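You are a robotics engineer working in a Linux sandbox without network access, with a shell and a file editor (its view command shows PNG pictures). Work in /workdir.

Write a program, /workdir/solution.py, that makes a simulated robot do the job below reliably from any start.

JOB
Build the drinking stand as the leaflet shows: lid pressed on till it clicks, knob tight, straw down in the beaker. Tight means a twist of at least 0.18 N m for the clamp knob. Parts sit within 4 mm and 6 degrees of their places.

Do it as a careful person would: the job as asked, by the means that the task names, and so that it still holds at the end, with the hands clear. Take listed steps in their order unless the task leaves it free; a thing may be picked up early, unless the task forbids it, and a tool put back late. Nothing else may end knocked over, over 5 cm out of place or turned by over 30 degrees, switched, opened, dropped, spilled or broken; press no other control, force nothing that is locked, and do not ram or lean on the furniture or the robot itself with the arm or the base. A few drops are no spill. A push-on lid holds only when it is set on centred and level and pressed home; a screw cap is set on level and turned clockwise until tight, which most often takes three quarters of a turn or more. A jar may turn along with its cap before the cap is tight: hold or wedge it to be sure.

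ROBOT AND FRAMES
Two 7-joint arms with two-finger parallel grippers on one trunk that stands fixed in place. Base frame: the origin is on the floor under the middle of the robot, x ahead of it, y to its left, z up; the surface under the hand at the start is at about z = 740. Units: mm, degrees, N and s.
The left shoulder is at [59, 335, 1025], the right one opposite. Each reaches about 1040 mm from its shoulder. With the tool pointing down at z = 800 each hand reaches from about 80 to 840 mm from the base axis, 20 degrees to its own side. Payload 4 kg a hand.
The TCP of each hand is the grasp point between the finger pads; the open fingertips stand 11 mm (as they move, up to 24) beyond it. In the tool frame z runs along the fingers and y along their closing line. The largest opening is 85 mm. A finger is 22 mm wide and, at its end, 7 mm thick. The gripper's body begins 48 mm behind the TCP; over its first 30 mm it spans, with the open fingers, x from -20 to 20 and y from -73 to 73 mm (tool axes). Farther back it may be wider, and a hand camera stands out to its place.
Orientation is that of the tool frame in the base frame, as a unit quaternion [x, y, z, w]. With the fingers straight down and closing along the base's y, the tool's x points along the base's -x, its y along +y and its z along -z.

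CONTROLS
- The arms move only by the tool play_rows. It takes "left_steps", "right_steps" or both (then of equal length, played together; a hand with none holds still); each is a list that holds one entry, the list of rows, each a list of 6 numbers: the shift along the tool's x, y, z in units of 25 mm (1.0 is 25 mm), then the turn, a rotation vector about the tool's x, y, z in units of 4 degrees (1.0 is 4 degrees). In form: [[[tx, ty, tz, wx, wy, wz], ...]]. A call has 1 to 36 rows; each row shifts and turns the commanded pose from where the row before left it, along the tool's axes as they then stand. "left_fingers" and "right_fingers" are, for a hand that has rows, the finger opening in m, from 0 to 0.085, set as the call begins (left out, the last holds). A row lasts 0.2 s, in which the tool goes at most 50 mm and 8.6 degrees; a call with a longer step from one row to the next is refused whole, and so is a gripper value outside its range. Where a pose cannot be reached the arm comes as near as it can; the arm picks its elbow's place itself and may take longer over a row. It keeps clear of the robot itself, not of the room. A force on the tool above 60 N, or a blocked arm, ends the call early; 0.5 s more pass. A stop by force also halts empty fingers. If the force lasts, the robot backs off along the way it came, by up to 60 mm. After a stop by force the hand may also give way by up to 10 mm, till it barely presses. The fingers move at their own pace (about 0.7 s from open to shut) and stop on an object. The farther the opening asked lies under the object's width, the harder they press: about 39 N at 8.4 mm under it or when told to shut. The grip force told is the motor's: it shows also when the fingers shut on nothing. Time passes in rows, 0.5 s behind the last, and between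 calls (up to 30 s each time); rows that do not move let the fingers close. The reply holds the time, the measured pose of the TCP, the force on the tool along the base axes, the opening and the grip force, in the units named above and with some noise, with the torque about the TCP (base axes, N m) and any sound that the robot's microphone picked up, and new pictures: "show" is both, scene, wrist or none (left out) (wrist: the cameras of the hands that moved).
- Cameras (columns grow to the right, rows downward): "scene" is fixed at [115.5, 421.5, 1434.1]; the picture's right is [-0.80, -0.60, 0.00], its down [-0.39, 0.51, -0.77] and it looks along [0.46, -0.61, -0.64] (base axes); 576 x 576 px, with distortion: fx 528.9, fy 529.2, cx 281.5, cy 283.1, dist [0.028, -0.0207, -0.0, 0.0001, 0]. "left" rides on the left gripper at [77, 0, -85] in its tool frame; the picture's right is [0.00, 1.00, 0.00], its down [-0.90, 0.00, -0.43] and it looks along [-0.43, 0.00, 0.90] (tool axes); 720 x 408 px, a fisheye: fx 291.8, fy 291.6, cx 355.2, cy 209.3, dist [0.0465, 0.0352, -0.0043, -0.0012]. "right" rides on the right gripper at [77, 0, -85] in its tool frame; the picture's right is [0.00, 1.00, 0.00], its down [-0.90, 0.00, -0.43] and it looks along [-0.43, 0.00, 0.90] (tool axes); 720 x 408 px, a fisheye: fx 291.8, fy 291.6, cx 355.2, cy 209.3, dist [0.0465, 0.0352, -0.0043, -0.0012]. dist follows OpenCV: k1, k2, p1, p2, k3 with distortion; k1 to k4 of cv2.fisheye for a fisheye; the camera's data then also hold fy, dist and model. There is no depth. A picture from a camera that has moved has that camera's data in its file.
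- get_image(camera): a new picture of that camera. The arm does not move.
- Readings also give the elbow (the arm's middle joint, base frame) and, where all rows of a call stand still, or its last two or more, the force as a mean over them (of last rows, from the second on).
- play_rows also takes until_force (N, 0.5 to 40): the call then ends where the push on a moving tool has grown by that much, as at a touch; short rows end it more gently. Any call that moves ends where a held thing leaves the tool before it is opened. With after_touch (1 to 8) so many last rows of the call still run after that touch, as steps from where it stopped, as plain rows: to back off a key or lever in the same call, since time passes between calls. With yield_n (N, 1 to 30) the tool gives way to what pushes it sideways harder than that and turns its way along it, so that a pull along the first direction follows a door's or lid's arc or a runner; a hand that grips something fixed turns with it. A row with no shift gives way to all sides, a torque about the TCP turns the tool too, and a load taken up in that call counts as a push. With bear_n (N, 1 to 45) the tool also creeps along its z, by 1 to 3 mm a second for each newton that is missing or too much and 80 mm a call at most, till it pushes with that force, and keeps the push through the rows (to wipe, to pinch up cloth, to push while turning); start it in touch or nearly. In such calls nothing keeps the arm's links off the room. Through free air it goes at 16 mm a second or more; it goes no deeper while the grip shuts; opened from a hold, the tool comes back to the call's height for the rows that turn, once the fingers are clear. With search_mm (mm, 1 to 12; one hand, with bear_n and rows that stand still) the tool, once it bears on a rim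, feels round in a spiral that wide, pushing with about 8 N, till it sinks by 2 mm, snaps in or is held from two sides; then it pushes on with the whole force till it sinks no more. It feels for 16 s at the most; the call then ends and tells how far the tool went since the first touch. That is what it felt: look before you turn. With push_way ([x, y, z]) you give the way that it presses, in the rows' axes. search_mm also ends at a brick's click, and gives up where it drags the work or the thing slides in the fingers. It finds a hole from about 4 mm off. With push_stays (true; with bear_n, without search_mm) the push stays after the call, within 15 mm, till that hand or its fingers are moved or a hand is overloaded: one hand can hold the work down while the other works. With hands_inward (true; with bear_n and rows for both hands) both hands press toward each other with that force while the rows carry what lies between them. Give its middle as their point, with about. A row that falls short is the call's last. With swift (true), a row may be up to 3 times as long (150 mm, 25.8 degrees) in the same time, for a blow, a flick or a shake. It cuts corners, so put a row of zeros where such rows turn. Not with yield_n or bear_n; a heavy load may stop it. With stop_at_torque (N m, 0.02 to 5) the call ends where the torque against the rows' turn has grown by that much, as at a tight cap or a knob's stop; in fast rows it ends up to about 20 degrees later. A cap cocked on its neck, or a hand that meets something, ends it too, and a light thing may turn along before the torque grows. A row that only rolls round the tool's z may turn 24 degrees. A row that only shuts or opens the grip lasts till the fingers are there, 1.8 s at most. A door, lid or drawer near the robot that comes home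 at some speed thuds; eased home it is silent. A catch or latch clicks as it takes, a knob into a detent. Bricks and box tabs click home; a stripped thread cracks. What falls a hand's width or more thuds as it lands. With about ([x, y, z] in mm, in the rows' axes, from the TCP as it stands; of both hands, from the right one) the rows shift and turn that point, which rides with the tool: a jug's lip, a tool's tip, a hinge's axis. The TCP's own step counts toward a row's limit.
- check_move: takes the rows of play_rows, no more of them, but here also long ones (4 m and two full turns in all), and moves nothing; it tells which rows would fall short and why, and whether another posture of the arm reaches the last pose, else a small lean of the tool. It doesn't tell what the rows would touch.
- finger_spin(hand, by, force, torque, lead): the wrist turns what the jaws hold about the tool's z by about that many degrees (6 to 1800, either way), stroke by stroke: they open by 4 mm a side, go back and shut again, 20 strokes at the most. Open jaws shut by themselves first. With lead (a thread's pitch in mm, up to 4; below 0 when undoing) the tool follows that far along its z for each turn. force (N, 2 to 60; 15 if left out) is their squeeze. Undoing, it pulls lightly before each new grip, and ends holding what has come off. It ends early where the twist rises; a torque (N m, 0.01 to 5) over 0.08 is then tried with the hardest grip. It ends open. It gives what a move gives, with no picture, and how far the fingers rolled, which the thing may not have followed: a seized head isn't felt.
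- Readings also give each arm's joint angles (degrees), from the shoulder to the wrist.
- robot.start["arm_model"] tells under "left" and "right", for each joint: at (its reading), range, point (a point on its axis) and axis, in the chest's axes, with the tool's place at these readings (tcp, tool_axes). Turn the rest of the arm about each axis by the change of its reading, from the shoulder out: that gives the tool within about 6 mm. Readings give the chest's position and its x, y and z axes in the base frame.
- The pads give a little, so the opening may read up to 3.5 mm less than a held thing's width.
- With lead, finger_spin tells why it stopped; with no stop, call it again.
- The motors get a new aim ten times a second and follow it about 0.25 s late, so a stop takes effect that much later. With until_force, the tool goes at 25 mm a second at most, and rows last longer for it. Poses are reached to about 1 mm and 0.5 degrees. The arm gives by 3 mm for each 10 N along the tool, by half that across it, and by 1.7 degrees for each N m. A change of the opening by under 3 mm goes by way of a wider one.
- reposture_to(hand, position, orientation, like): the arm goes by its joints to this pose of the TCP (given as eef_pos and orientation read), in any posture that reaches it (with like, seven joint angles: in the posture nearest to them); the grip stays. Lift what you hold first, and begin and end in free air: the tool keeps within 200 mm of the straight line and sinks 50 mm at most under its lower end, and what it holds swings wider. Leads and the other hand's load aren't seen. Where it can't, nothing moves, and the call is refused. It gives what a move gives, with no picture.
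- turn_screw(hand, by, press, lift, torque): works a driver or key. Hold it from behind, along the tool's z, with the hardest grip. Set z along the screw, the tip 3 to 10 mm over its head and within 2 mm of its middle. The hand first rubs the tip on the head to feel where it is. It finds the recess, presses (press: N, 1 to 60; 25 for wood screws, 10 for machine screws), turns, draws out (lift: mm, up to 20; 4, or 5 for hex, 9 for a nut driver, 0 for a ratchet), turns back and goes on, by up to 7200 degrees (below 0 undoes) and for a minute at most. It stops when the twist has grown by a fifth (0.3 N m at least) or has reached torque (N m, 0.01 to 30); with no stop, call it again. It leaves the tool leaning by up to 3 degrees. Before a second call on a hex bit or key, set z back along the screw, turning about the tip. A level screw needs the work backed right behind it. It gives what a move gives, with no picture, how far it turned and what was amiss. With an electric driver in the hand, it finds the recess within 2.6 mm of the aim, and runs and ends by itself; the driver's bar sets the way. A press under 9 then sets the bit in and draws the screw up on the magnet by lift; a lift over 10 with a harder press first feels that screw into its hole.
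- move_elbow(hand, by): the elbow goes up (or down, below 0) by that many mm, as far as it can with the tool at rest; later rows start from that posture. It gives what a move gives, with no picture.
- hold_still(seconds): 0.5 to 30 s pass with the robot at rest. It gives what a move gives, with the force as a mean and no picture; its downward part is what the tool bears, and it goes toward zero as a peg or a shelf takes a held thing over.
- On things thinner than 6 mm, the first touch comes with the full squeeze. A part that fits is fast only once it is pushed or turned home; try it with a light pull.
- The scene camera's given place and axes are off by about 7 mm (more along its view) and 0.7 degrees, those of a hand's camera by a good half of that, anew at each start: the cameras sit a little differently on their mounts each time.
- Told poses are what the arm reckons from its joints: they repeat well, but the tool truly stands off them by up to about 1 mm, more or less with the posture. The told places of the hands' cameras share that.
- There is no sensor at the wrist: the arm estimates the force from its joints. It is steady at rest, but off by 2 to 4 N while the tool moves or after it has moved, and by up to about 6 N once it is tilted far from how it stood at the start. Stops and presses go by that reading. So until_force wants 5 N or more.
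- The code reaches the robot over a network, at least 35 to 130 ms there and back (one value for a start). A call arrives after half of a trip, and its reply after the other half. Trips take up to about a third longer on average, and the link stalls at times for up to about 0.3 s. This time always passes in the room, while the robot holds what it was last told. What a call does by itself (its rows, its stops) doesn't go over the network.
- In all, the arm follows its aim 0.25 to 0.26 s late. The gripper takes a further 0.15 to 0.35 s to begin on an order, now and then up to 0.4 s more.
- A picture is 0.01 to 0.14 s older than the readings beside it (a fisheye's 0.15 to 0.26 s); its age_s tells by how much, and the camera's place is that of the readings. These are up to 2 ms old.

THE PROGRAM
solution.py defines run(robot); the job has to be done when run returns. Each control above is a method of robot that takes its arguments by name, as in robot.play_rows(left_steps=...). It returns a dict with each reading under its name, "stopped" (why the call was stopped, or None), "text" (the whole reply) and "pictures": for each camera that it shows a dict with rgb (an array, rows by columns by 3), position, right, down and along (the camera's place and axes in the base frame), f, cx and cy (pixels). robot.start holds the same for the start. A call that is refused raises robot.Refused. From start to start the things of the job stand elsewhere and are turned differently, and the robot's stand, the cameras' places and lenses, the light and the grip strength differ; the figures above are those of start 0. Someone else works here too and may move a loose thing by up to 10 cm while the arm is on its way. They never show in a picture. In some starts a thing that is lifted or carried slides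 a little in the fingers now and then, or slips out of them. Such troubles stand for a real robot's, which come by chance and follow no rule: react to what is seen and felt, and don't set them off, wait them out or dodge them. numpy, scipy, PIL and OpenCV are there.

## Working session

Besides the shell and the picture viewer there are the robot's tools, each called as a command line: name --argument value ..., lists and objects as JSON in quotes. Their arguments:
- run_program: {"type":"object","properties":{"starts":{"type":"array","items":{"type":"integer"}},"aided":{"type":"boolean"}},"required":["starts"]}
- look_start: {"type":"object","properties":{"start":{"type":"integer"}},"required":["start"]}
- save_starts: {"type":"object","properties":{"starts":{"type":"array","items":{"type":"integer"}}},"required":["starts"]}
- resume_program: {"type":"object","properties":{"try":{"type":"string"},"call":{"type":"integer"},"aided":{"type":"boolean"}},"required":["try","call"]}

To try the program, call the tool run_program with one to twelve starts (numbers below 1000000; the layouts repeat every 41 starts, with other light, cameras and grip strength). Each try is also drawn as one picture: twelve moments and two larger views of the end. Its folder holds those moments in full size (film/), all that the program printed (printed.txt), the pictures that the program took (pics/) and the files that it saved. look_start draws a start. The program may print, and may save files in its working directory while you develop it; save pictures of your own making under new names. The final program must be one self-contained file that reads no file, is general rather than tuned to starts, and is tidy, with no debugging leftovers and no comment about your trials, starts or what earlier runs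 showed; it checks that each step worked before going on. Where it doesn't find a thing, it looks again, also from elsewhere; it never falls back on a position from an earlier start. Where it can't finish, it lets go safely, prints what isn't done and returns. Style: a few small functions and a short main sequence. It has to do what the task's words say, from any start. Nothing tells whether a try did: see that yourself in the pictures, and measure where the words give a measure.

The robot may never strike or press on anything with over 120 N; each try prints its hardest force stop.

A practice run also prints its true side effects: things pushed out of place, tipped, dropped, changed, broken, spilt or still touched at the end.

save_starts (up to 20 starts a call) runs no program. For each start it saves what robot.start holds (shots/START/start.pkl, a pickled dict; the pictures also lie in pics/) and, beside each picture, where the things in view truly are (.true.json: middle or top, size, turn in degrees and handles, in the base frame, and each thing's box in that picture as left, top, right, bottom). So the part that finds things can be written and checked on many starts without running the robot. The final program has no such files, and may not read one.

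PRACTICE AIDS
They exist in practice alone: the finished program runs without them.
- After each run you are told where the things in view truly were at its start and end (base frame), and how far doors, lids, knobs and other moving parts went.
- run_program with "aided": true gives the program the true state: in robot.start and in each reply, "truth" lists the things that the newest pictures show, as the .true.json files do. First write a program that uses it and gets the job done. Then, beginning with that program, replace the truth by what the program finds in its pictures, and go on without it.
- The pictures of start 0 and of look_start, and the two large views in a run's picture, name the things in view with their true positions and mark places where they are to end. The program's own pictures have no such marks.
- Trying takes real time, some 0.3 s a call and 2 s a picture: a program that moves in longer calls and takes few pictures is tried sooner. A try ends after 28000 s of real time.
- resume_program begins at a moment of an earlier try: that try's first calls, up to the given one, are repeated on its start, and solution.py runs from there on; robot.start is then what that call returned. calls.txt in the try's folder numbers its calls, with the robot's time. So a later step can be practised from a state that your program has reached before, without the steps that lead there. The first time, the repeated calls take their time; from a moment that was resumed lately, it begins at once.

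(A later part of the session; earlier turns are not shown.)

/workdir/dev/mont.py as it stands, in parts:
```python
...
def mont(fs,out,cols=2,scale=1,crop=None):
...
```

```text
start 9: the program ran to its end; ended at 59 s after 32 calls; force stops 0; side effects: none; picture: runs/014_start9/film.png
truly, at the start (base frame, mm): square post middle [679.0, -377.0, 831.0], turned -91.0 degrees; beaker ring middle [523.0, 39.0, 748.0], turned 66.0 degrees; spacer tube middle [721.0, -34.0, 790.0], turned -59.0 degrees; slim beaker middle [647.0, -21.0, 796.0], turned 24.0 degrees; straw guide middle [504.0, -269.0, 748.0], turned -179.0 degrees; steel straw middle [677.0, -445.0, 857.0], turned -91.0 degrees; beaker lid middle [505.0, 184.0, 752.0], turned -18.0 degrees; clamp knob middle [666.0, -599.0, 752.0], turned -116.0 degrees; stand base middle [660.0, -190.0, 759.0], turned -90.0 degrees; parts block middle [678.0, -407.0, 755.0], turned -91.0 degrees
truly, at the end (base frame, mm): square post middle [679.0, -377.0, 831.0], turned -91.0 degrees; beaker ring middle [523.0, 39.0, 748.0], turned 66.0 degrees; spacer tube middle [721.0, -34.0, 790.0], turned -59.0 degrees; slim beaker middle [647.0, -21.0, 796.0], turned 24.0 degrees; straw guide middle [504.0, -269.0, 748.0], turned -179.0 degrees; steel straw middle [677.0, -445.0, 857.0], turned -91.0 degrees; beaker lid middle [505.0, 184.0, 752.0], turned -18.0 degrees; clamp knob middle [666.0, -599.0, 752.0], turned -116.0 degrees; tomato pizza slice middle [570.0, 670.0, 763.0], turned -87.0 degrees
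8, -2.4, -0.6] M [0.43, 0.04, -0.06] op 85.3 0.1  
right go [ 349.8 -470.6 1099.7] err [-0.2 -0.6 -0.3] [ 0.2 -0.2  0. ] F [1.2, -0.7, 2.2] M [0.19, 0.26, -0.04] op 85.3 0.1  
left go [ 400.2  400.5 1069.6] err [ 0.2  0.5 -0.4] [0.2 0.1 0. ] F [-0.2, -0.6, -0.3] M [-0.25, 0.1, -0.04] op 85.3 0.1  
   mount [ 76.9    0.15 -84.7 ] [-0.4312  0.0004  0.9023] [102.8, -32.2, 79.9, 98.1, 31.7, 88.5, 154.5]
left go [ 450.   100.7 1069. ] err [ 0.   0.7 -1. ] [0.1 0.1 0.2] F [-0.6, 0.8, -0.1] M [-0.16, -0.08, 0.16] op 85.3 0.0  
   mount [ 76.82  -0.01 -85.19] [-0.43   -0.0012  0.9029] [171.1, -27.9, 119.9, 79.8, 24.0, 85.7, 40.0]
left go [ 620.1  250.8 1059.2] err [ 0.1  0.8 -0.8] [-0.1  0.1  0.1] F [0.3, -1.6, 0.3] M [0.01, -0.09, -0.03] op 85.3 0.1  
   mount [ 76.83  -0.1  -85.05] [-0.4288 -0.0004  0.9034] [168.1, -40.9, 137.3, 53.4, 26.4, 93.7, -21.2]
left go [ 560.3  480.7 1059.2] err [ 0.3  0.7 -0.8] [ 0.1 -0.1  0.1] F [0.2, -1.6, 0.1] M [0.02, -0.19, -0.02] op 85.3 0.0  
   mount [ 76.82  -0.24 -85.09] [-0.429   0.0027  0.9033] [142.4, -32.5, 145.0, 65.2, 18.2, 87.3, -83.8]
left go [ 479.7  481.4 1079.4] err [-0.3  1.4 -0.6] [ 0.3  0.  -0. ] F [0.1, -0.5, 1.0] M [-0.03, 0.15, -0.17] op 85.3 0.0  
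left go [ 350.3  471.1 1098.7] err [ 0.3  1.1 -1.3] [-0.1  0.2  0. ] F [1.9, -0.3, -1.1] M [-0.11, 0.38, -0.08] op 85.3 0.1  
right go [ 400.1 -399.7 1069.7] err [ 0.1  0.3 -0.3] [-0.2  0.2  0. ] F [-1.2, -0.8, -0.5] M [0.2, -0.08, -0.08] op 85.3 0.1  
   mount [ 77.4   0.7 -84. ] [-0.4307  0.0001  0.9025] [-69.5, 37.4, -100.3, 94.9, 36.7, 92.3, 148.4]
right go [ 449.9  -99.7 1069.3] err [-0.1  0.3 -0.7] [-0.4  0.1  0.1] F [0.7, -0.6, -1.1] M [-0.01, 0.17, -0.06] op 85.3 0.1  
   mount [ 77.5  -1.  -84.1] [-0.4306  0.0005  0.9026] [-2.1, 28.3, -54.3, 76.7, 22.7, 86.2, 39.8]
right go [ 620.  -250.  1059.5] err [ 0.   0.  -0.5] [ 0.1  0.3 -0.1] F [0.8, -0.1, 1.1] M [-0.06, 0.21, -0.11] op 85.3 0.0  
   mount [ 76.46  -0.5  -84.11] [-0.4294  0.      0.9031] [-3.5, 39.5, -27.9, 50.9, 17.2, 93.1, -17.8]
right go [ 560.5 -480.7 1059.8] err [ 0.5 -0.7 -0.2] [ 0.1 -0.2 -0. ] F [1.0, -0.7, -0.1] M [0.17, 0.15, -0.13] op 85.3 0.1  
   mount [ 76.5    0.78 -84.  ] [-0.4309 -0.0022  0.9024] [-21.1, 30.0, -7.7, 64.2, 3.7, 85.9, -75.6]
right go [ 481.  -480.6 1079.5] err [ 1.  -0.6 -0.5] [-0.1 -0.3  0.3] F [0.0, 0.3, 1.2] M [-0.17, 0.11, -0.03] op 85.3 0.1  
right go [ 351.3 -471.  1100.3] err [ 1.3 -1.   0.3] [ 0.1 -0.5  0. ] F [0.0, -1.2, 1.7] M [0.2, 0.2, 0.07] op 85.3 0.0
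```

```bash
cd /workdir && ls && ls runs && ls runs/014_start0 && cat dev/geo0.py && cat tab.py
```

```text
dev
pics
runs
shots
solution.py
start0
tab.py
002_start1
003_start1
004_start1
005_start1
006_start1
007_start0
008_start0
009_start0
010_start0
011_start0
012_start0
013_start0
014_start0
014_start1
014_start2
014_start3
014_start4
014_start5
014_start6
014_start7
014_start8
014_start9
calls.txt
film
film.png
pics
printed.txt
solution.py
survey.pkl
import json,glob,numpy as np,cv2
from PIL import Image
from scipy.spatial.transform import Rotation as Rot
from scipy.optimize import least_squares
from scipy.ndimage import map_coordinates
def loadpic(f):
    d=json.load(open(f[:-4]+'.json')); d['rgb']=np.array(Image.open(f).convert('RGB')); d['file']=f; return d
def pose(x=0,y=0,z=0,yaw=0):
    T=np.eye(4); T[:3,:3]=Rot.from_euler('z',yaw,degrees=True).as_matrix(); T[:3,3]=x,y,z; return T
def nudge(v):
    T=np.eye(4); T[:3,:3]=Rot.from_rotvec(np.radians(v[3:6])).as_matrix(); T[:3,3]=v[:3]; return T
def app(T,P): return P@T[:3,:3].T+T[:3,3]
def camT(d):
    T=np.eye(4); T[:3,:3]=Rot.from_matrix(np.array([d['right'],d['down'],d['along']]).T).as_matrix(); T[:3,3]=d['position']; return T
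def proj(d,Pc,k=(0,0,0)):
    r=np.hypot(Pc[...,0],Pc[...,1])+1e-9; t=np.arctan2(r,Pc[...,2]); t2=t*t; k1,k2,k3,k4=d['dist']
    s=t*(1+t2*(k1+t2*(k2+t2*(k3+t2*k4))))/r*(1+k[0]/100)
    return np.stack([d['f']*s*Pc[...,0]+d['cx']+k[1],d['fy']*s*Pc[...,1]+d['cy']+k[2]],-1)
def box(x,y,hx,hy,z0,z1,hole=False): return ('box',x,y,hx,hy,z0,z1,hole)
def rnd(x,y,r0,r1,z0,z1,hole=False): return ('rnd',x,y,r0,r1,z0,z1,hole)
def inside(M,P):
    out=np.zeros(P.shape[:-1],bool)
    for k,x,y,a,b,z0,z1,h in M:
        dx,dy,z=P[...,0]-x,P[...,1]-y,P[...,2]
        m=(z>z0-h*.6)&(z<z1+h*.6)
        m&=(abs(dx)<a)&(abs(dy)<b) if k=='box' else np.hypot(dx,dy)<a+(b-a)*(z-z0)/(z1-z0)
        out=out&~m if h else out|m
    return out
def edges(M,eye,M0=None,step=2.):
    P,T,S=[],[],[]
    def line(a,b,n,s=0):
        a,b=np.array(a,float),np.array(b,float); u=((np.arange(n)+.5)/n)[:,None]
        P.append(a+u*(b-a)); T.append(np.tile((b-a)/np.linalg.norm(b-a),(n,1))); S.append(np.full(n,s))
    for (k,x,y,a,b,z0,z1,h),m0 in zip(M,M0 or M):
        N=lambda L:int(np.clip(L/step,2,60))
        if k=='box':
            c=[(x-a,y-b),(x+a,y-b),(x+a,y+b),(x-a,y+b)]
            for i in range(4):
                for z in (z0,z1): line((*c[i],z),(*c[i-3],z),N(2*m0[3+i%2]))
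                line((*c[i],z0),(*c[i],z1),N(m0[6]-m0[5]))
        else:
            for r,z,r_ in ((a,z0,m0[3]),(b,z1,m0[4])):
                n=max(12,N(6.28*r_)); t=np.arange(n)*2*np.pi/n
                P.append(np.c_[x+r*np.cos(t),y+r*np.sin(t),np.full(n,z)]); T.append(np.c_[-np.sin(t),np.cos(t),0*t]); S.append(np.zeros(n))
            D=np.hypot(eye[0]-x,eye[1]-y); re=a+(b-a)*(eye[2]-z0)/(z1-z0); ang=np.arctan2(eye[1]-y,eye[0]-x); w=np.arccos(np.clip(re/D,-1,1))
            for t in (ang-w,ang+w): line((x+a*np.cos(t),y+a*np.sin(t),z0),(x+b*np.cos(t),y+b*np.sin(t),z1),N(m0[6]-m0[5]),-1 if h or abs(re)>D else 1)
    return np.vstack(P),np.vstack(T),np.concatenate(S)
def visible(M,eye,P,T,S):
    u=np.cross(T,[.3,.5,.81]); u/=np.linalg.norm(u,axis=1)[:,None]; v=np.cross(T,u); t=np.arange(16)*np.pi/8+.1
    fr=inside(M,P[:,None]+.25*(np.cos(t)[:,None]*u[:,None]+np.sin(t)[:,None]*v[:,None])).mean(1)
    ok=np.where(S==1,(fr>.1)&(fr<.7),(S==0)&(abs(fr-.5)>.09)&(fr>0)&(fr<1))
    d=eye-P; d/=np.linalg.norm(d,axis=1)[:,None]
    return ok&~inside(M,P[:,None]+d[:,None]*np.geomspace(.8,150,60)[:,None]).any(1)
def measure(d,uv,n,w):
    if 'lg' not in d: d['lg']=cv2.GaussianBlur(np.sqrt(d['rgb'].astype(np.float32)+4)*16,(0,0),.6)
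    s=np.arange(-w-1,w+1.01,.25); tn=n[:,::-1]*[1,-1]
    pr=0
    for o in (-1,0,1):
        q=(uv[:,None]+s[:,None]*n[:,None]+o*tn[:,None]).astype(np.float32)
        pr=pr+np.stack([map_coordinates(d['lg'][...,c],[q[...,1],q[...,0]],order=1) for c in range(3)],-1)/3
    g=np.linalg.norm(pr[:,6:]-pr[:,:-6],axis=-1)/1.5; s=s[3:-3]
    pk=(g[:,1:-1]>=g[:,2:])&(g[:,1:-1]>g[:,:-2])
    sc=np.where(pk,np.minimum(g[:,1:-1],15)*np.exp(-.5*(s[1:-1]/w*1.5)**2),0); j=sc.argmax(1)+1; i=np.arange(len(j))
    a,b,c=g[i,j-1],g[i,j],g[i,j+1]
    off=s[j]+.25*.5*(a-c)/np.minimum(a-2*b+c,-1e-6)
    return np.where(sc.max(1)>0,off,0),np.where(sc.max(1)>0,b,0)
def fingermask(uv):
    x=abs(uv[:,0]-355); y=uv[:,1]
    return (y>380)|(y<4)|((x>85)&(y>245)&(y>245+(x-130)*.5))|(np.hypot(uv[:,0]-355,y-209)>345)
def solve(views,build,x0,sig,wins=(8,5,3,2,2),verbose=True,mask=fingermask):
    """build(x,d)-> list of (model,T_obj_to_cam), intr"""
    x=x0.copy()
    for w in wins:
        obs=[]
        for d in views:
            L,k=build(x,d); o=[]
            for M,T in L:
                eye=np.linalg.inv(T)[:3,3]; P,Tn,S=edges(M,eye); v=visible(M,eye,P,Tn,S)
                uv=proj(d,app(T,P),k); t=proj(d,app(T,P+Tn*.1),k)-uv; l=np.linalg.norm(t,axis=1); v&=(l>.02)&~mask(uv); n=(t/(l[:,None]+1e-12))[:,::-1]*[1,-1]
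                idx=np.flatnonzero(v)
                if len(idx)==0: o.append(None); continue
                off,g=measure(d,uv[idx],n[idx],w); ok=g>4; idx=idx[ok]
                o.append((M,idx,uv[idx]+off[ok,None]*n[idx],n[idx],np.minimum(g[ok]/15,1)))
            obs.append(o)
        def res(x):
            r=[]
            for d,o in zip(views,obs):
                L,k=build(x,d)
                for (M,T),ob in zip(L,o):
                    if ob is None: continue
                    M0,idx,m,n,wt=ob; P=edges(M,np.linalg.inv(T)[:3,3],M0)[0][idx]
                    r.append(((proj(d,app(T,P),k)-m)*n).sum(1)*wt)
            return np.concatenate(r)
        for it in range(2):
            r=res(x); J=np.stack([(res(x+np.eye(len(x))[i]*1e-3)-r)/1e-3 for i in range(len(x))],1)
            dx=np.zeros(len(x))
            for _ in range(8):
                W=1/(1+((r+J@dx)/(w/4))**2)
                dx=-np.linalg.solve(J.T@(J*W[:,None])+np.diag(1/sig**2),J.T@(W*r)+(x-x0)/sig**2)
            x=x+dx
        if verbose: r=res(x); print(w,len(r),'med',np.median(abs(r)).round(3))
    return x
def draw(d,L,k=(0,0,0),sc=4,margin=15):
    im=cv2.resize(d['rgb'],None,fx=sc,fy=sc,interpolation=cv2.INTER_CUBIC); U=[]
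    for M,T in L:
        eye=np.linalg.inv(T)[:3,3]; P,Tn,S=edges(M,eye); v=visible(M,eye,P,Tn,S); uv=proj(d,app(T,P[v]),k); U.append(uv)
        for p in uv: cv2.circle(im,tuple(np.round((p+.5)*sc-.5).astype(int).tolist()),1,(255,0,255),-1)
    U=np.vstack(U); a=np.maximum(U.min(0)-margin,0).astype(int)*sc; b=(U.max(0)+margin).astype(int)*sc
    return im[a[1]:b[1],a[0]:b[0]]
def tile(ims,out,cols=3):
    h=max(i.shape[0] for i in ims); w=max(i.shape[1] for i in ims)
    ims=[np.pad(i,((0,h-i.shape[0]),(0,w-i.shape[1]),(0,0))) for i in ims]
    while len(ims)%cols: ims.append(ims[0]*0)
    Image.fromarray(np.vstack([np.hstack(ims[i:i+cols]) for i in range(0,len(ims),cols)])).save(out)
import json,glob,pickle,sys
import numpy as np
def truth(s):
    T={}
    for f in glob.glob(f'shots/{s}/pics/*.true.json'):
        for t in json.load(open(f))['things']: T[t['name']]=t
    return T
if __name__=='__main__':
  names=['stand base','parts block','square post','steel straw','beaker ring','spacer tube','straw guide','clamp knob','slim beaker','beaker lid','leaflet']
  for n in names:
    print(n)
    for s in range(20):
        T=truth(s)
        if n in T: t=T[n]; print('  ',s,t['centre'],t['size'],t['yaw'],t['tilt'],t['foot_top_z'], {k:v for k,v in t.items() if k not in('name','centre','size','yaw','tilt','foot_top_z','box')} or '')
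  al=set()
  for s in range(20):
    al|=set(truth(s))
    d=pickle.load(open(f'shots/{s}/start.pkl','rb'))
    print(s,d['left_eef_pos'],d['right_eef_pos'],d['pictures']['scene']['position'],d['pictures']['scene']['f'],d['pictures']['left']['f'],d['pictures']['right']['f'],d['chest position'])
  print(al)
```

```bash
cd /workdir && cat dev/base0.py && cat dev/mont.py && cat solution.py
```

```text
import numpy as np, cv2
from scipy.spatial.transform import Rotation as Rot
np.set_printoptions(suppress=True,linewidth=200)
def rz(a): return Rot.from_euler('z',a,degrees=True).as_matrix()
def ry(a): return Rot.from_euler('y',a,degrees=True).as_matrix()
def rx(a): return Rot.from_euler('x',a,degrees=True).as_matrix()
DOWN=np.diag([-1.,1.,-1.]); CAM=np.array([77.,0,-85])
def O(yaw,tilt=0): return rz(yaw)@ry(-tilt)@DOWN
class Arm:
    def __init__(s,robot,side):
        s.r=robot; s.side=side; s.last=robot.start; s.cmd=s.pose()
    def pose(s):
        return np.array(s.last[s.side+'_eef_pos'],float), Rot.from_quat(s.last[s.side+'_orientation']).as_matrix()
    def rows(s,p,R,step=40,turn=7):
        p0,R0=s.cmd; rv=Rot.from_matrix(R0.T@R).as_rotvec()
        n=max(1,int(np.ceil(max(np.linalg.norm(p-p0)/step,np.degrees(np.linalg.norm(rv))/turn))))
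        out=[]
        for i in range(n):
            Ri=R0@Rot.from_rotvec(rv*i/n).as_matrix()
            out.append([*(Ri.T@(p-p0)/n/25),*(np.degrees(rv)/n/4)])
        return [[float(x) for x in r] for r in out]
    def play(s,rows,fingers=None,**k):
        a={s.side+'_steps':[rows]}
        if fingers is not None: a[s.side+'_fingers']=fingers/1000
        s.last=s.r.play_rows(**a,**k); return s.last
    def extra(s):
        return [l for l in s.last['text'].split('\n') if not l.startswith(('left_','right_','chest','clock','left joints','right joints'))]
    def show(s,tag=''):
        q,Q=s.pose(); p,R=s.cmd; l=s.last
        print(s.side,tag,q,'err',(q-p).round(1),np.degrees(Rot.from_matrix(Q@R.T).as_rotvec()).round(1),'F',l[s.side+'_wrist_force'],'M',l[s.side+'_ft_torque'],'op',l[s.side+'_opening'],l[s.side+'_grip_force'],l['stopped'] or '',s.extra() or '')
    def go(s,p,R=None,step=40,turn=7,**k):
        R=s.cmd[1] if R is None else R
        p=np.array(p,float); rows=s.rows(p,R,step,turn)
        for i in range(0,len(rows),36):
            s.play(rows[i:i+36],**k)
            if s.last['stopped']: break
        s.cmd=(p,R); s.show('go')
        if s.last['stopped'] or np.linalg.norm(s.pose()[0]-p)>4: s.cmd=s.pose()
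        return s.last
    def by(s,d,**k): return s.go(s.cmd[0]+d,**k)
    def grip(s,w):
        s.play([[0]*6]*5,fingers=w); s.show('grip'); return s.last
    def look(s):
        s.last=s.r.hold_still(seconds=.5)
        return s.r.get_image(camera=s.side)
import sys,glob,numpy as np,cv2
from PIL import Image
def mont(fs,out,cols=2,scale=1,crop=None):
    ims=[]
    for f in fs:
        im=np.array(Image.open(f).convert('RGB'))
        if crop: im=im[crop[1]:crop[3],crop[0]:crop[2]]
        im=cv2.resize(im,None,fx=scale,fy=scale,interpolation=cv2.INTER_CUBIC if scale>1 else cv2.INTER_AREA)
        cv2.putText(im,f.split('/')[-1][:-4],(4,14),0,0.5,(255,0,255),1); ims.append(im)
    h=max(i.shape[0] for i in ims); w=max(i.shape[1] for i in ims)
    ims=[np.pad(i,((0,h-i.shape[0]),(0,w-i.shape[1]),(0,0))) for i in ims]
    while len(ims)%cols: ims.append(ims[0]*0)
    Image.fromarray(np.vstack([np.hstack(ims[i:i+cols]) for i in range(0,len(ims),cols)])).save(out)
import numpy as np, cv2
from scipy.spatial.transform import Rotation as Rot
np.set_printoptions(suppress=True,linewidth=200)
def rz(a): return Rot.from_euler('z',a,degrees=True).as_matrix()
def ry(a): return Rot.from_euler('y',a,degrees=True).as_matrix()
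def rx(a): return Rot.from_euler('x',a,degrees=True).as_matrix()
DOWN=np.diag([-1.,1.,-1.]); CAM=np.array([77.,0,-85])
def O(yaw,tilt=0): return rz(yaw)@ry(-tilt)@DOWN
class Arm:
    def __init__(s,robot,side):
        s.r=robot; s.side=side; s.last=robot.start; s.cmd=s.pose()
    def pose(s):
        return np.array(s.last[s.side+'_eef_pos'],float), Rot.from_quat(s.last[s.side+'_orientation']).as_matrix()
    def rows(s,p,R,step=40,turn=7):
        p0,R0=s.cmd; rv=Rot.from_matrix(R0.T@R).as_rotvec()
        n=max(1,int(np.ceil(max(np.linalg.norm(p-p0)/step,np.degrees(np.linalg.norm(rv))/turn))))
        out=[]
        for i in range(n):
            Ri=R0@Rot.from_rotvec(rv*i/n).as_matrix()
            out.append([*(Ri.T@(p-p0)/n/25),*(np.degrees(rv)/n/4)])
        return [[float(x) for x in r] for r in out]
    def play(s,rows,fingers=None,**k):
        a={s.side+'_steps':[rows]}
        if fingers is not None: a[s.side+'_fingers']=fingers/1000
        s.last=s.r.play_rows(**a,**k); return s.last
    def extra(s):
        return [l for l in s.last['text'].split('\n') if not l.startswith(('left_','right_','chest','clock','left joints','right joints'))]
    def show(s,tag=''):
        q,Q=s.pose(); p,R=s.cmd; l=s.last
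        print(s.side,tag,q,'err',(q-p).round(1),np.degrees(Rot.from_matrix(Q@R.T).as_rotvec()).round(1),'F',l[s.side+'_wrist_force'],'M',l[s.side+'_ft_torque'],'op',l[s.side+'_opening'],l[s.side+'_grip_force'],l['stopped'] or '',s.extra() or '')
    def go(s,p,R=None,step=40,turn=7,**k):
        R=s.cmd[1] if R is None else R
        p=np.array(p,float); rows=s.rows(p,R,step,turn)
        for i in range(0,len(rows),36):
            s.play(rows[i:i+36],**k)
            if s.last['stopped']: break
        s.cmd=(p,R); s.show('go')
        if s.last['stopped'] or np.linalg.norm(s.pose()[0]-p)>4: s.cmd=s.pose()
        return s.last
    def by(s,d,**k): return s.go(s.cmd[0]+d,**k)
    def grip(s,w):
        s.play([[0]*6]*5,fingers=w); s.show('grip'); return s.last
    def look(s):
        s.last=s.r.hold_still(seconds=.5)
        return s.r.get_image(camera=s.side)
import pickle
def run(robot):
    A={s:Arm(robot,s) for s in('left','right')}; out=[]
    for s,a in A.items():
        k=1 if s=='left' else -1
        a.go([*a.cmd[0][:2],max(1060,a.cmd[0][2])]); a.go([350,470*k,1100])
    for s,a in A.items():
        k=1 if s=='left' else -1
        for x,y,z,yaw in((400,400,1070,0),(450,100,1070,90),(620,250,1060,180),(560,480,1060,270)):
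            a.go([x,y*k,z],O(yaw*k)); r=a.look(); p=r['pictures'][s]
            q,Q=a.pose(); print('   mount',np.round(Q.T@(np.array(p['position'])-q),2),np.round(Q.T@p['along'],4),a.last[s+'_joint angles'])
            out.append(dict(side=s,pic=p,reply={k:v for k,v in a.last.items() if k!='pictures'},truth=r.get('truth')))
        a.go([480,480*k,1080],O(135*k)); a.go([350,470*k,1100],O(0))
    pickle.dump(out,open('survey.pkl','wb'))
```

```bash
cd /workdir && cat > /tmp/a.py <<'E'
import pickle,sys,glob
sys.path.insert(0,'dev')
from mont import mont
d=pickle.load(open('runs/014_start3/survey.pkl','rb'))
print(len(d), d[0].keys(), d[0]['pic'].keys())
for t in d[0]['truth']: print(t)
print({k:v for k,v in d[0]['pic'].items() if k!='rgb'})
fs=sorted(glob.glob('runs/014_start3/pics/*.png')); print(fs)
mont([f for f in fs if not f.split('/')[-1].startswith('000')],'/tmp/m.png',2)
E
python3 /tmp/a.py
```

```text
8 dict_keys(['side', 'pic', 'reply', 'truth']) dict_keys(['position', 'right', 'down', 'along', 'f', 'cx', 'cy', 'fy', 'dist', 'model', 'age_s', 'rgb'])
{'name': 'square post', 'centre': [518.0, -320.0, 831.0], 'size': [28.0, 28.0, 173.0], 'yaw': -67.0, 'tilt': 0, 'foot_top_z': [745.0, 918.0]}
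{'name': 'beaker ring', 'centre': [369.0, 9.0, 748.0], 'size': [127.0, 69.0, 16.0], 'yaw': -127.0, 'tilt': 0, 'foot_top_z': [740.0, 756.0]}
{'name': 'spacer tube', 'centre': [470.0, 57.0, 790.0], 'size': [25.0, 25.0, 100.0], 'yaw': -108.0, 'tilt': 0, 'foot_top_z': [740.0, 840.0]}
{'name': 'slim beaker', 'centre': [331.0, 142.0, 796.0], 'size': [58.0, 58.0, 112.0], 'yaw': -114.0, 'tilt': 0, 'foot_top_z': [740.0, 852.0]}
{'name': 'straw guide', 'centre': [363.0, -159.0, 748.0], 'size': [103.0, 29.0, 16.0], 'yaw': 21.0, 'tilt': 0, 'foot_top_z': [740.0, 756.0]}
{'name': 'steel straw', 'centre': [544.0, -383.0, 857.0], 'size': [11.0, 11.0, 225.0], 'yaw': -67.0, 'tilt': 2, 'foot_top_z': [744.0, 969.0]}
{'name': 'beaker lid', 'centre': [601.0, 102.0, 752.0], 'size': [64.0, 64.0, 25.0], 'yaw': -92.0, 'tilt': 0, 'foot_top_z': [740.0, 765.0]}
{'name': 'clamp knob', 'centre': [384.0, -592.0, 752.0], 'size': [34.0, 34.0, 25.0], 'yaw': 67.0, 'tilt': 0, 'foot_top_z': [740.0, 765.0]}
{'name': 'parts block', 'centre': [530.0, -347.0, 755.0], 'size': [130.0, 70.0, 30.0], 'yaw': -67.0, 'tilt': 0, 'foot_top_z': [740.0, 770.0]}
{'name': 'tomato pizza slice', 'centre': [420.0, 720.0, 763.0], 'size': [125.0, 52.0, 22.0], 'yaw': -87.0, 'tilt': 0, 'foot_top_z': [752.0, 773.0]}
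{'position': array([ 323. ,  400.7, 1154.8]), 'right': array([-0.003 ,  1.    , -0.0048]), 'down': array([0.9029, 0.0048, 0.4298]), 'along': array([ 0.4298, -0.003 , -0.9029]), 'f': 291.8, 'cx': 355.2, 'cy': 209.3, 'fy': 291.6, 'dist': array([ 0.0465,  0.0352, -0.0043, -0.0012]), 'model': 'fisheye', 'age_s': 0.185}
['runs/014_start3/pics/000_left.png', 'runs/014_start3/pics/000_right.png', 'runs/014_start3/pics/000_scene.png', 'runs/014_start3/pics/008_left.png', 'runs/014_start3/pics/012_left.png', 'runs/014_start3/pics/016_left.png', 'runs/014_start3/pics/019_left.png', 'runs/014_start3/pics/026_right.png', 'runs/014_start3/pics/030_right.png', 'runs/014_start3/pics/033_right.png', 'runs/014_start3/pics/037_right.png']
```

View /tmp/m.png

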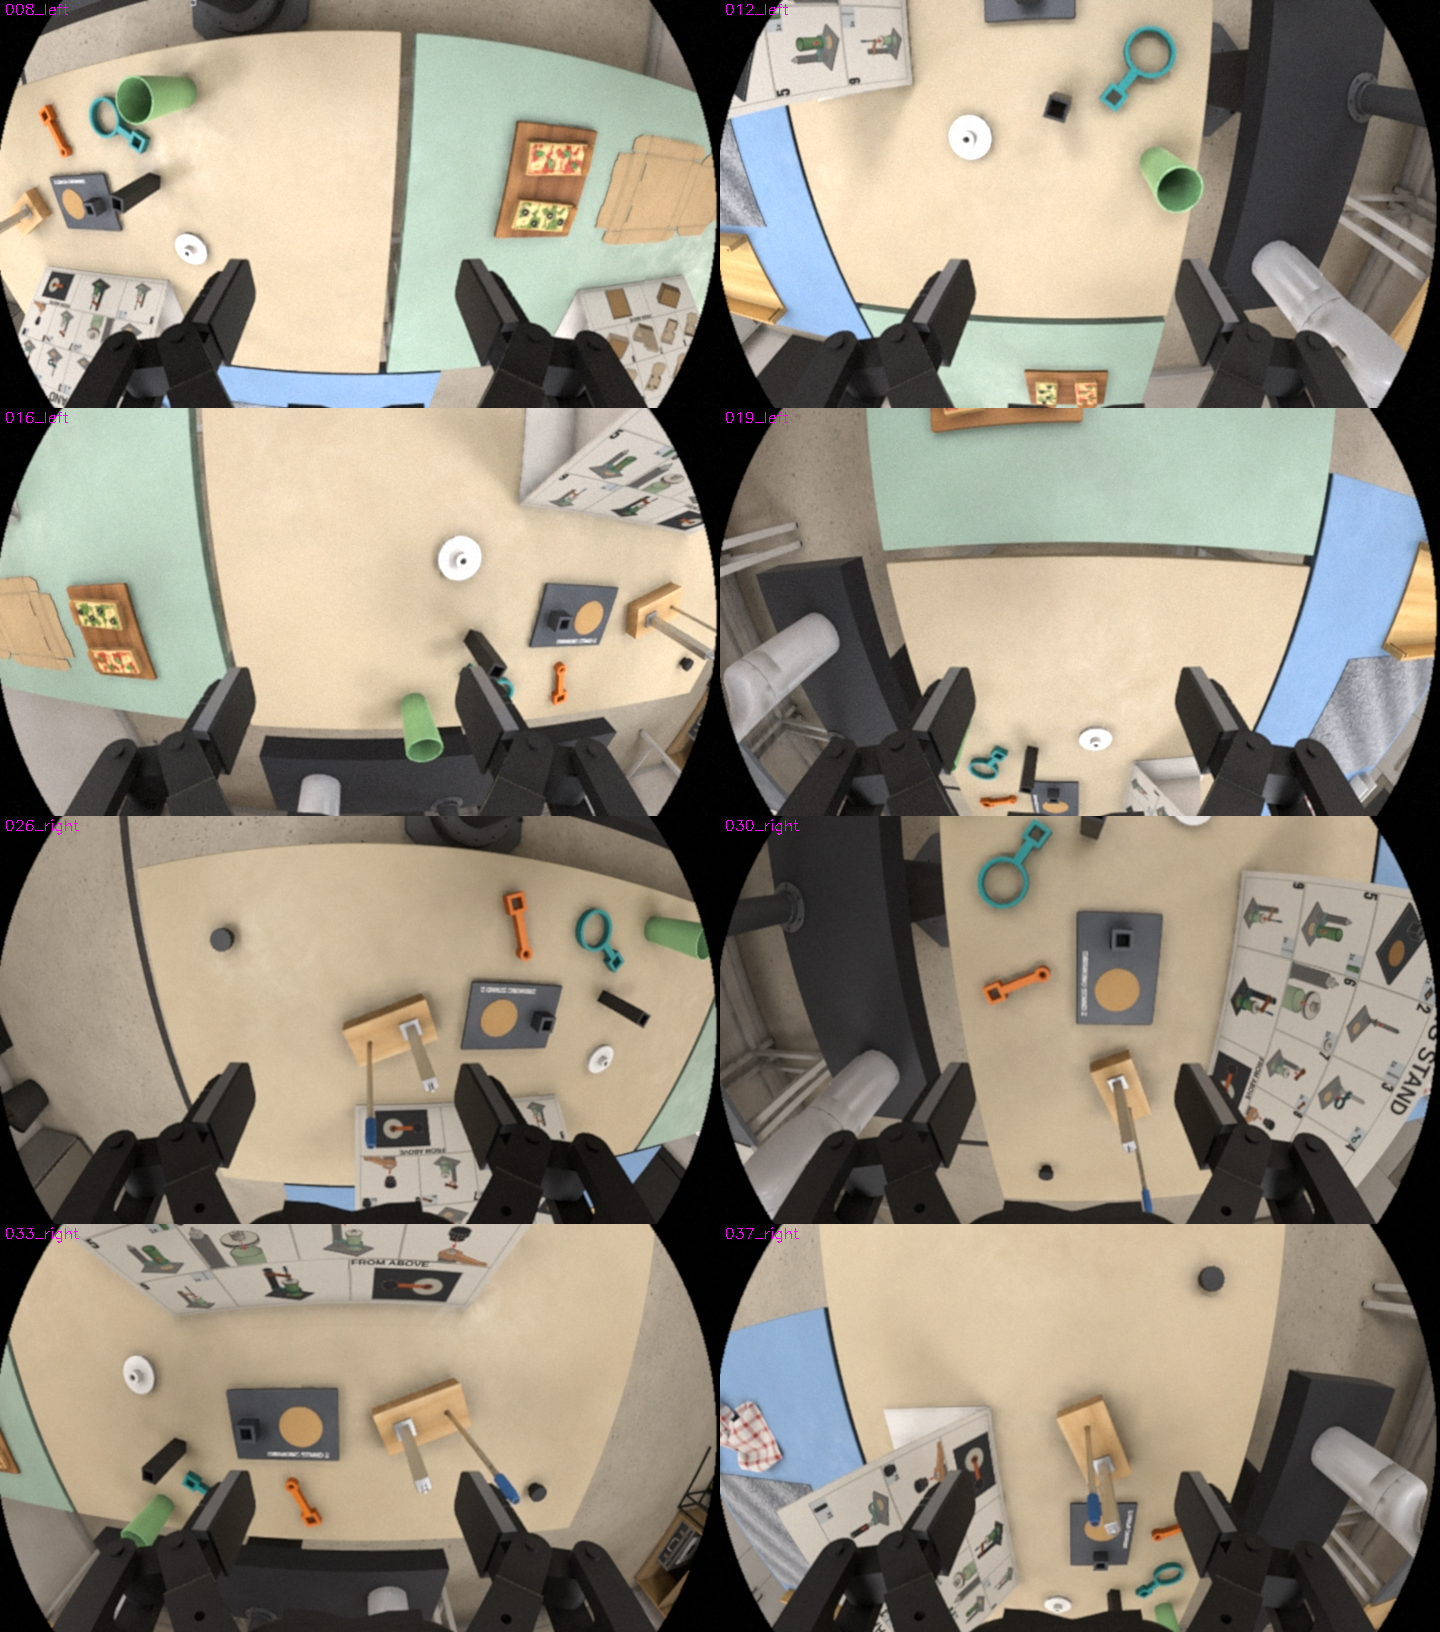

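```bash
cd /workdir && ls dev && grep -h "rnd(\|box(" dev/*.py | grep -v "^def" | cut -c1-330 | sort -u | head -30
```

```text
base0.py
explore_last.py
geo0.py
m1.py
m2.py
m3.py
mont.py
x1.npy
x1_0.001.npy
x1_2.npy
go('beaker',D[34:38],lambda p:[rnd(0,0,p[0],p[1],0,p[2]),rnd(0,0,p[0]-2,p[3],4,p[2],True)],[24,29,112,27],pose(659,229,740,0),show=(1,),sc=3)
go('guide',D[26:30],lambda p:[box(0,0,p[0],p[0],0,p[1]),box(42,0,29,p[2],p[3],p[4]),rnd(p[5],0,p[6],p[6],0,p[7]),rnd(p[5],0,p[8],p[8],0,p[7],True),box(0,0,p[9],p[9],0,p[1],True)],[14.5,16,6,1,13,78,10.5,16,5,9],pose(649,4,740,63)@pose(-37),show=(0,1))
go('knob',D[38:42],lambda p:[rnd(0,0,p[0],p[0],0,p[1]),rnd(0,0,p[2],p[2],p[1],p[3])],[11,10,16.5,25],pose(341,-200,740,0),show=(3,))
go('lid',D[22:26],lambda p:[rnd(0,0,p[0],p[0],p[1],p[2]),rnd(0,0,p[3],p[3],p[2],p[4]),rnd(0,0,p[5],p[5],0,p[4],True)],[32,7,11,10,25,5],pose(397,222,740,0),show=(1,))
go('post',D[42:49],lambda p:[box(0,0,p[0],p[0],0,p[1]),box(0,0,p[2],p[2],p[3],p[4]),rnd(0,0,p[5],p[5],p[1],p[6])],[8,163,14,25,28,3,173],pose(509,-208,745,-75),show=(2,5))
go('ring',D[18:22],lambda p:[box(0,0,p[0],p[0],0,p[1]),box(29,0,17,p[2],p[3],p[4]),rnd(p[5],0,p[6],p[6],0,p[7]),rnd(p[5],0,p[8],p[8],0,p[7],True),box(0,0,p[9],p[9],0,p[1],True)],[14.5,16,6,1,15,78,34.5,15,29.5,9],pose(404,115,740,-4)@pose(-49),show=(2,))
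go('spacer',D[30:34],lambda p:[box(0,0,p[0],p[0],0,p[1]),box(0,0,p[2],p[2],0,p[1],True)],[12.5,100,9],pose(535,92,740,-117),show=(1,))
```

```bash
cd /workdir && cat > /tmp/a.py <<'E'
import pickle,sys,glob,numpy as np,cv2
from PIL import Image
ims=[]
for s in range(10):
    d=pickle.load(open(f'runs/014_start{s}/survey.pkl','rb'))
    for i in (1,4):
        ims.append(cv2.resize(d[i]['pic']['rgb'],None,fx=.5,fy=.5,interpolation=cv2.INTER_AREA))
Image.fromarray(np.vstack([np.hstack(ims[i:i+4]) for i in range(0,20,4)])).save('/tmp/m.png')
E
python3 /tmp/a.py
```

```text
(no output)
```

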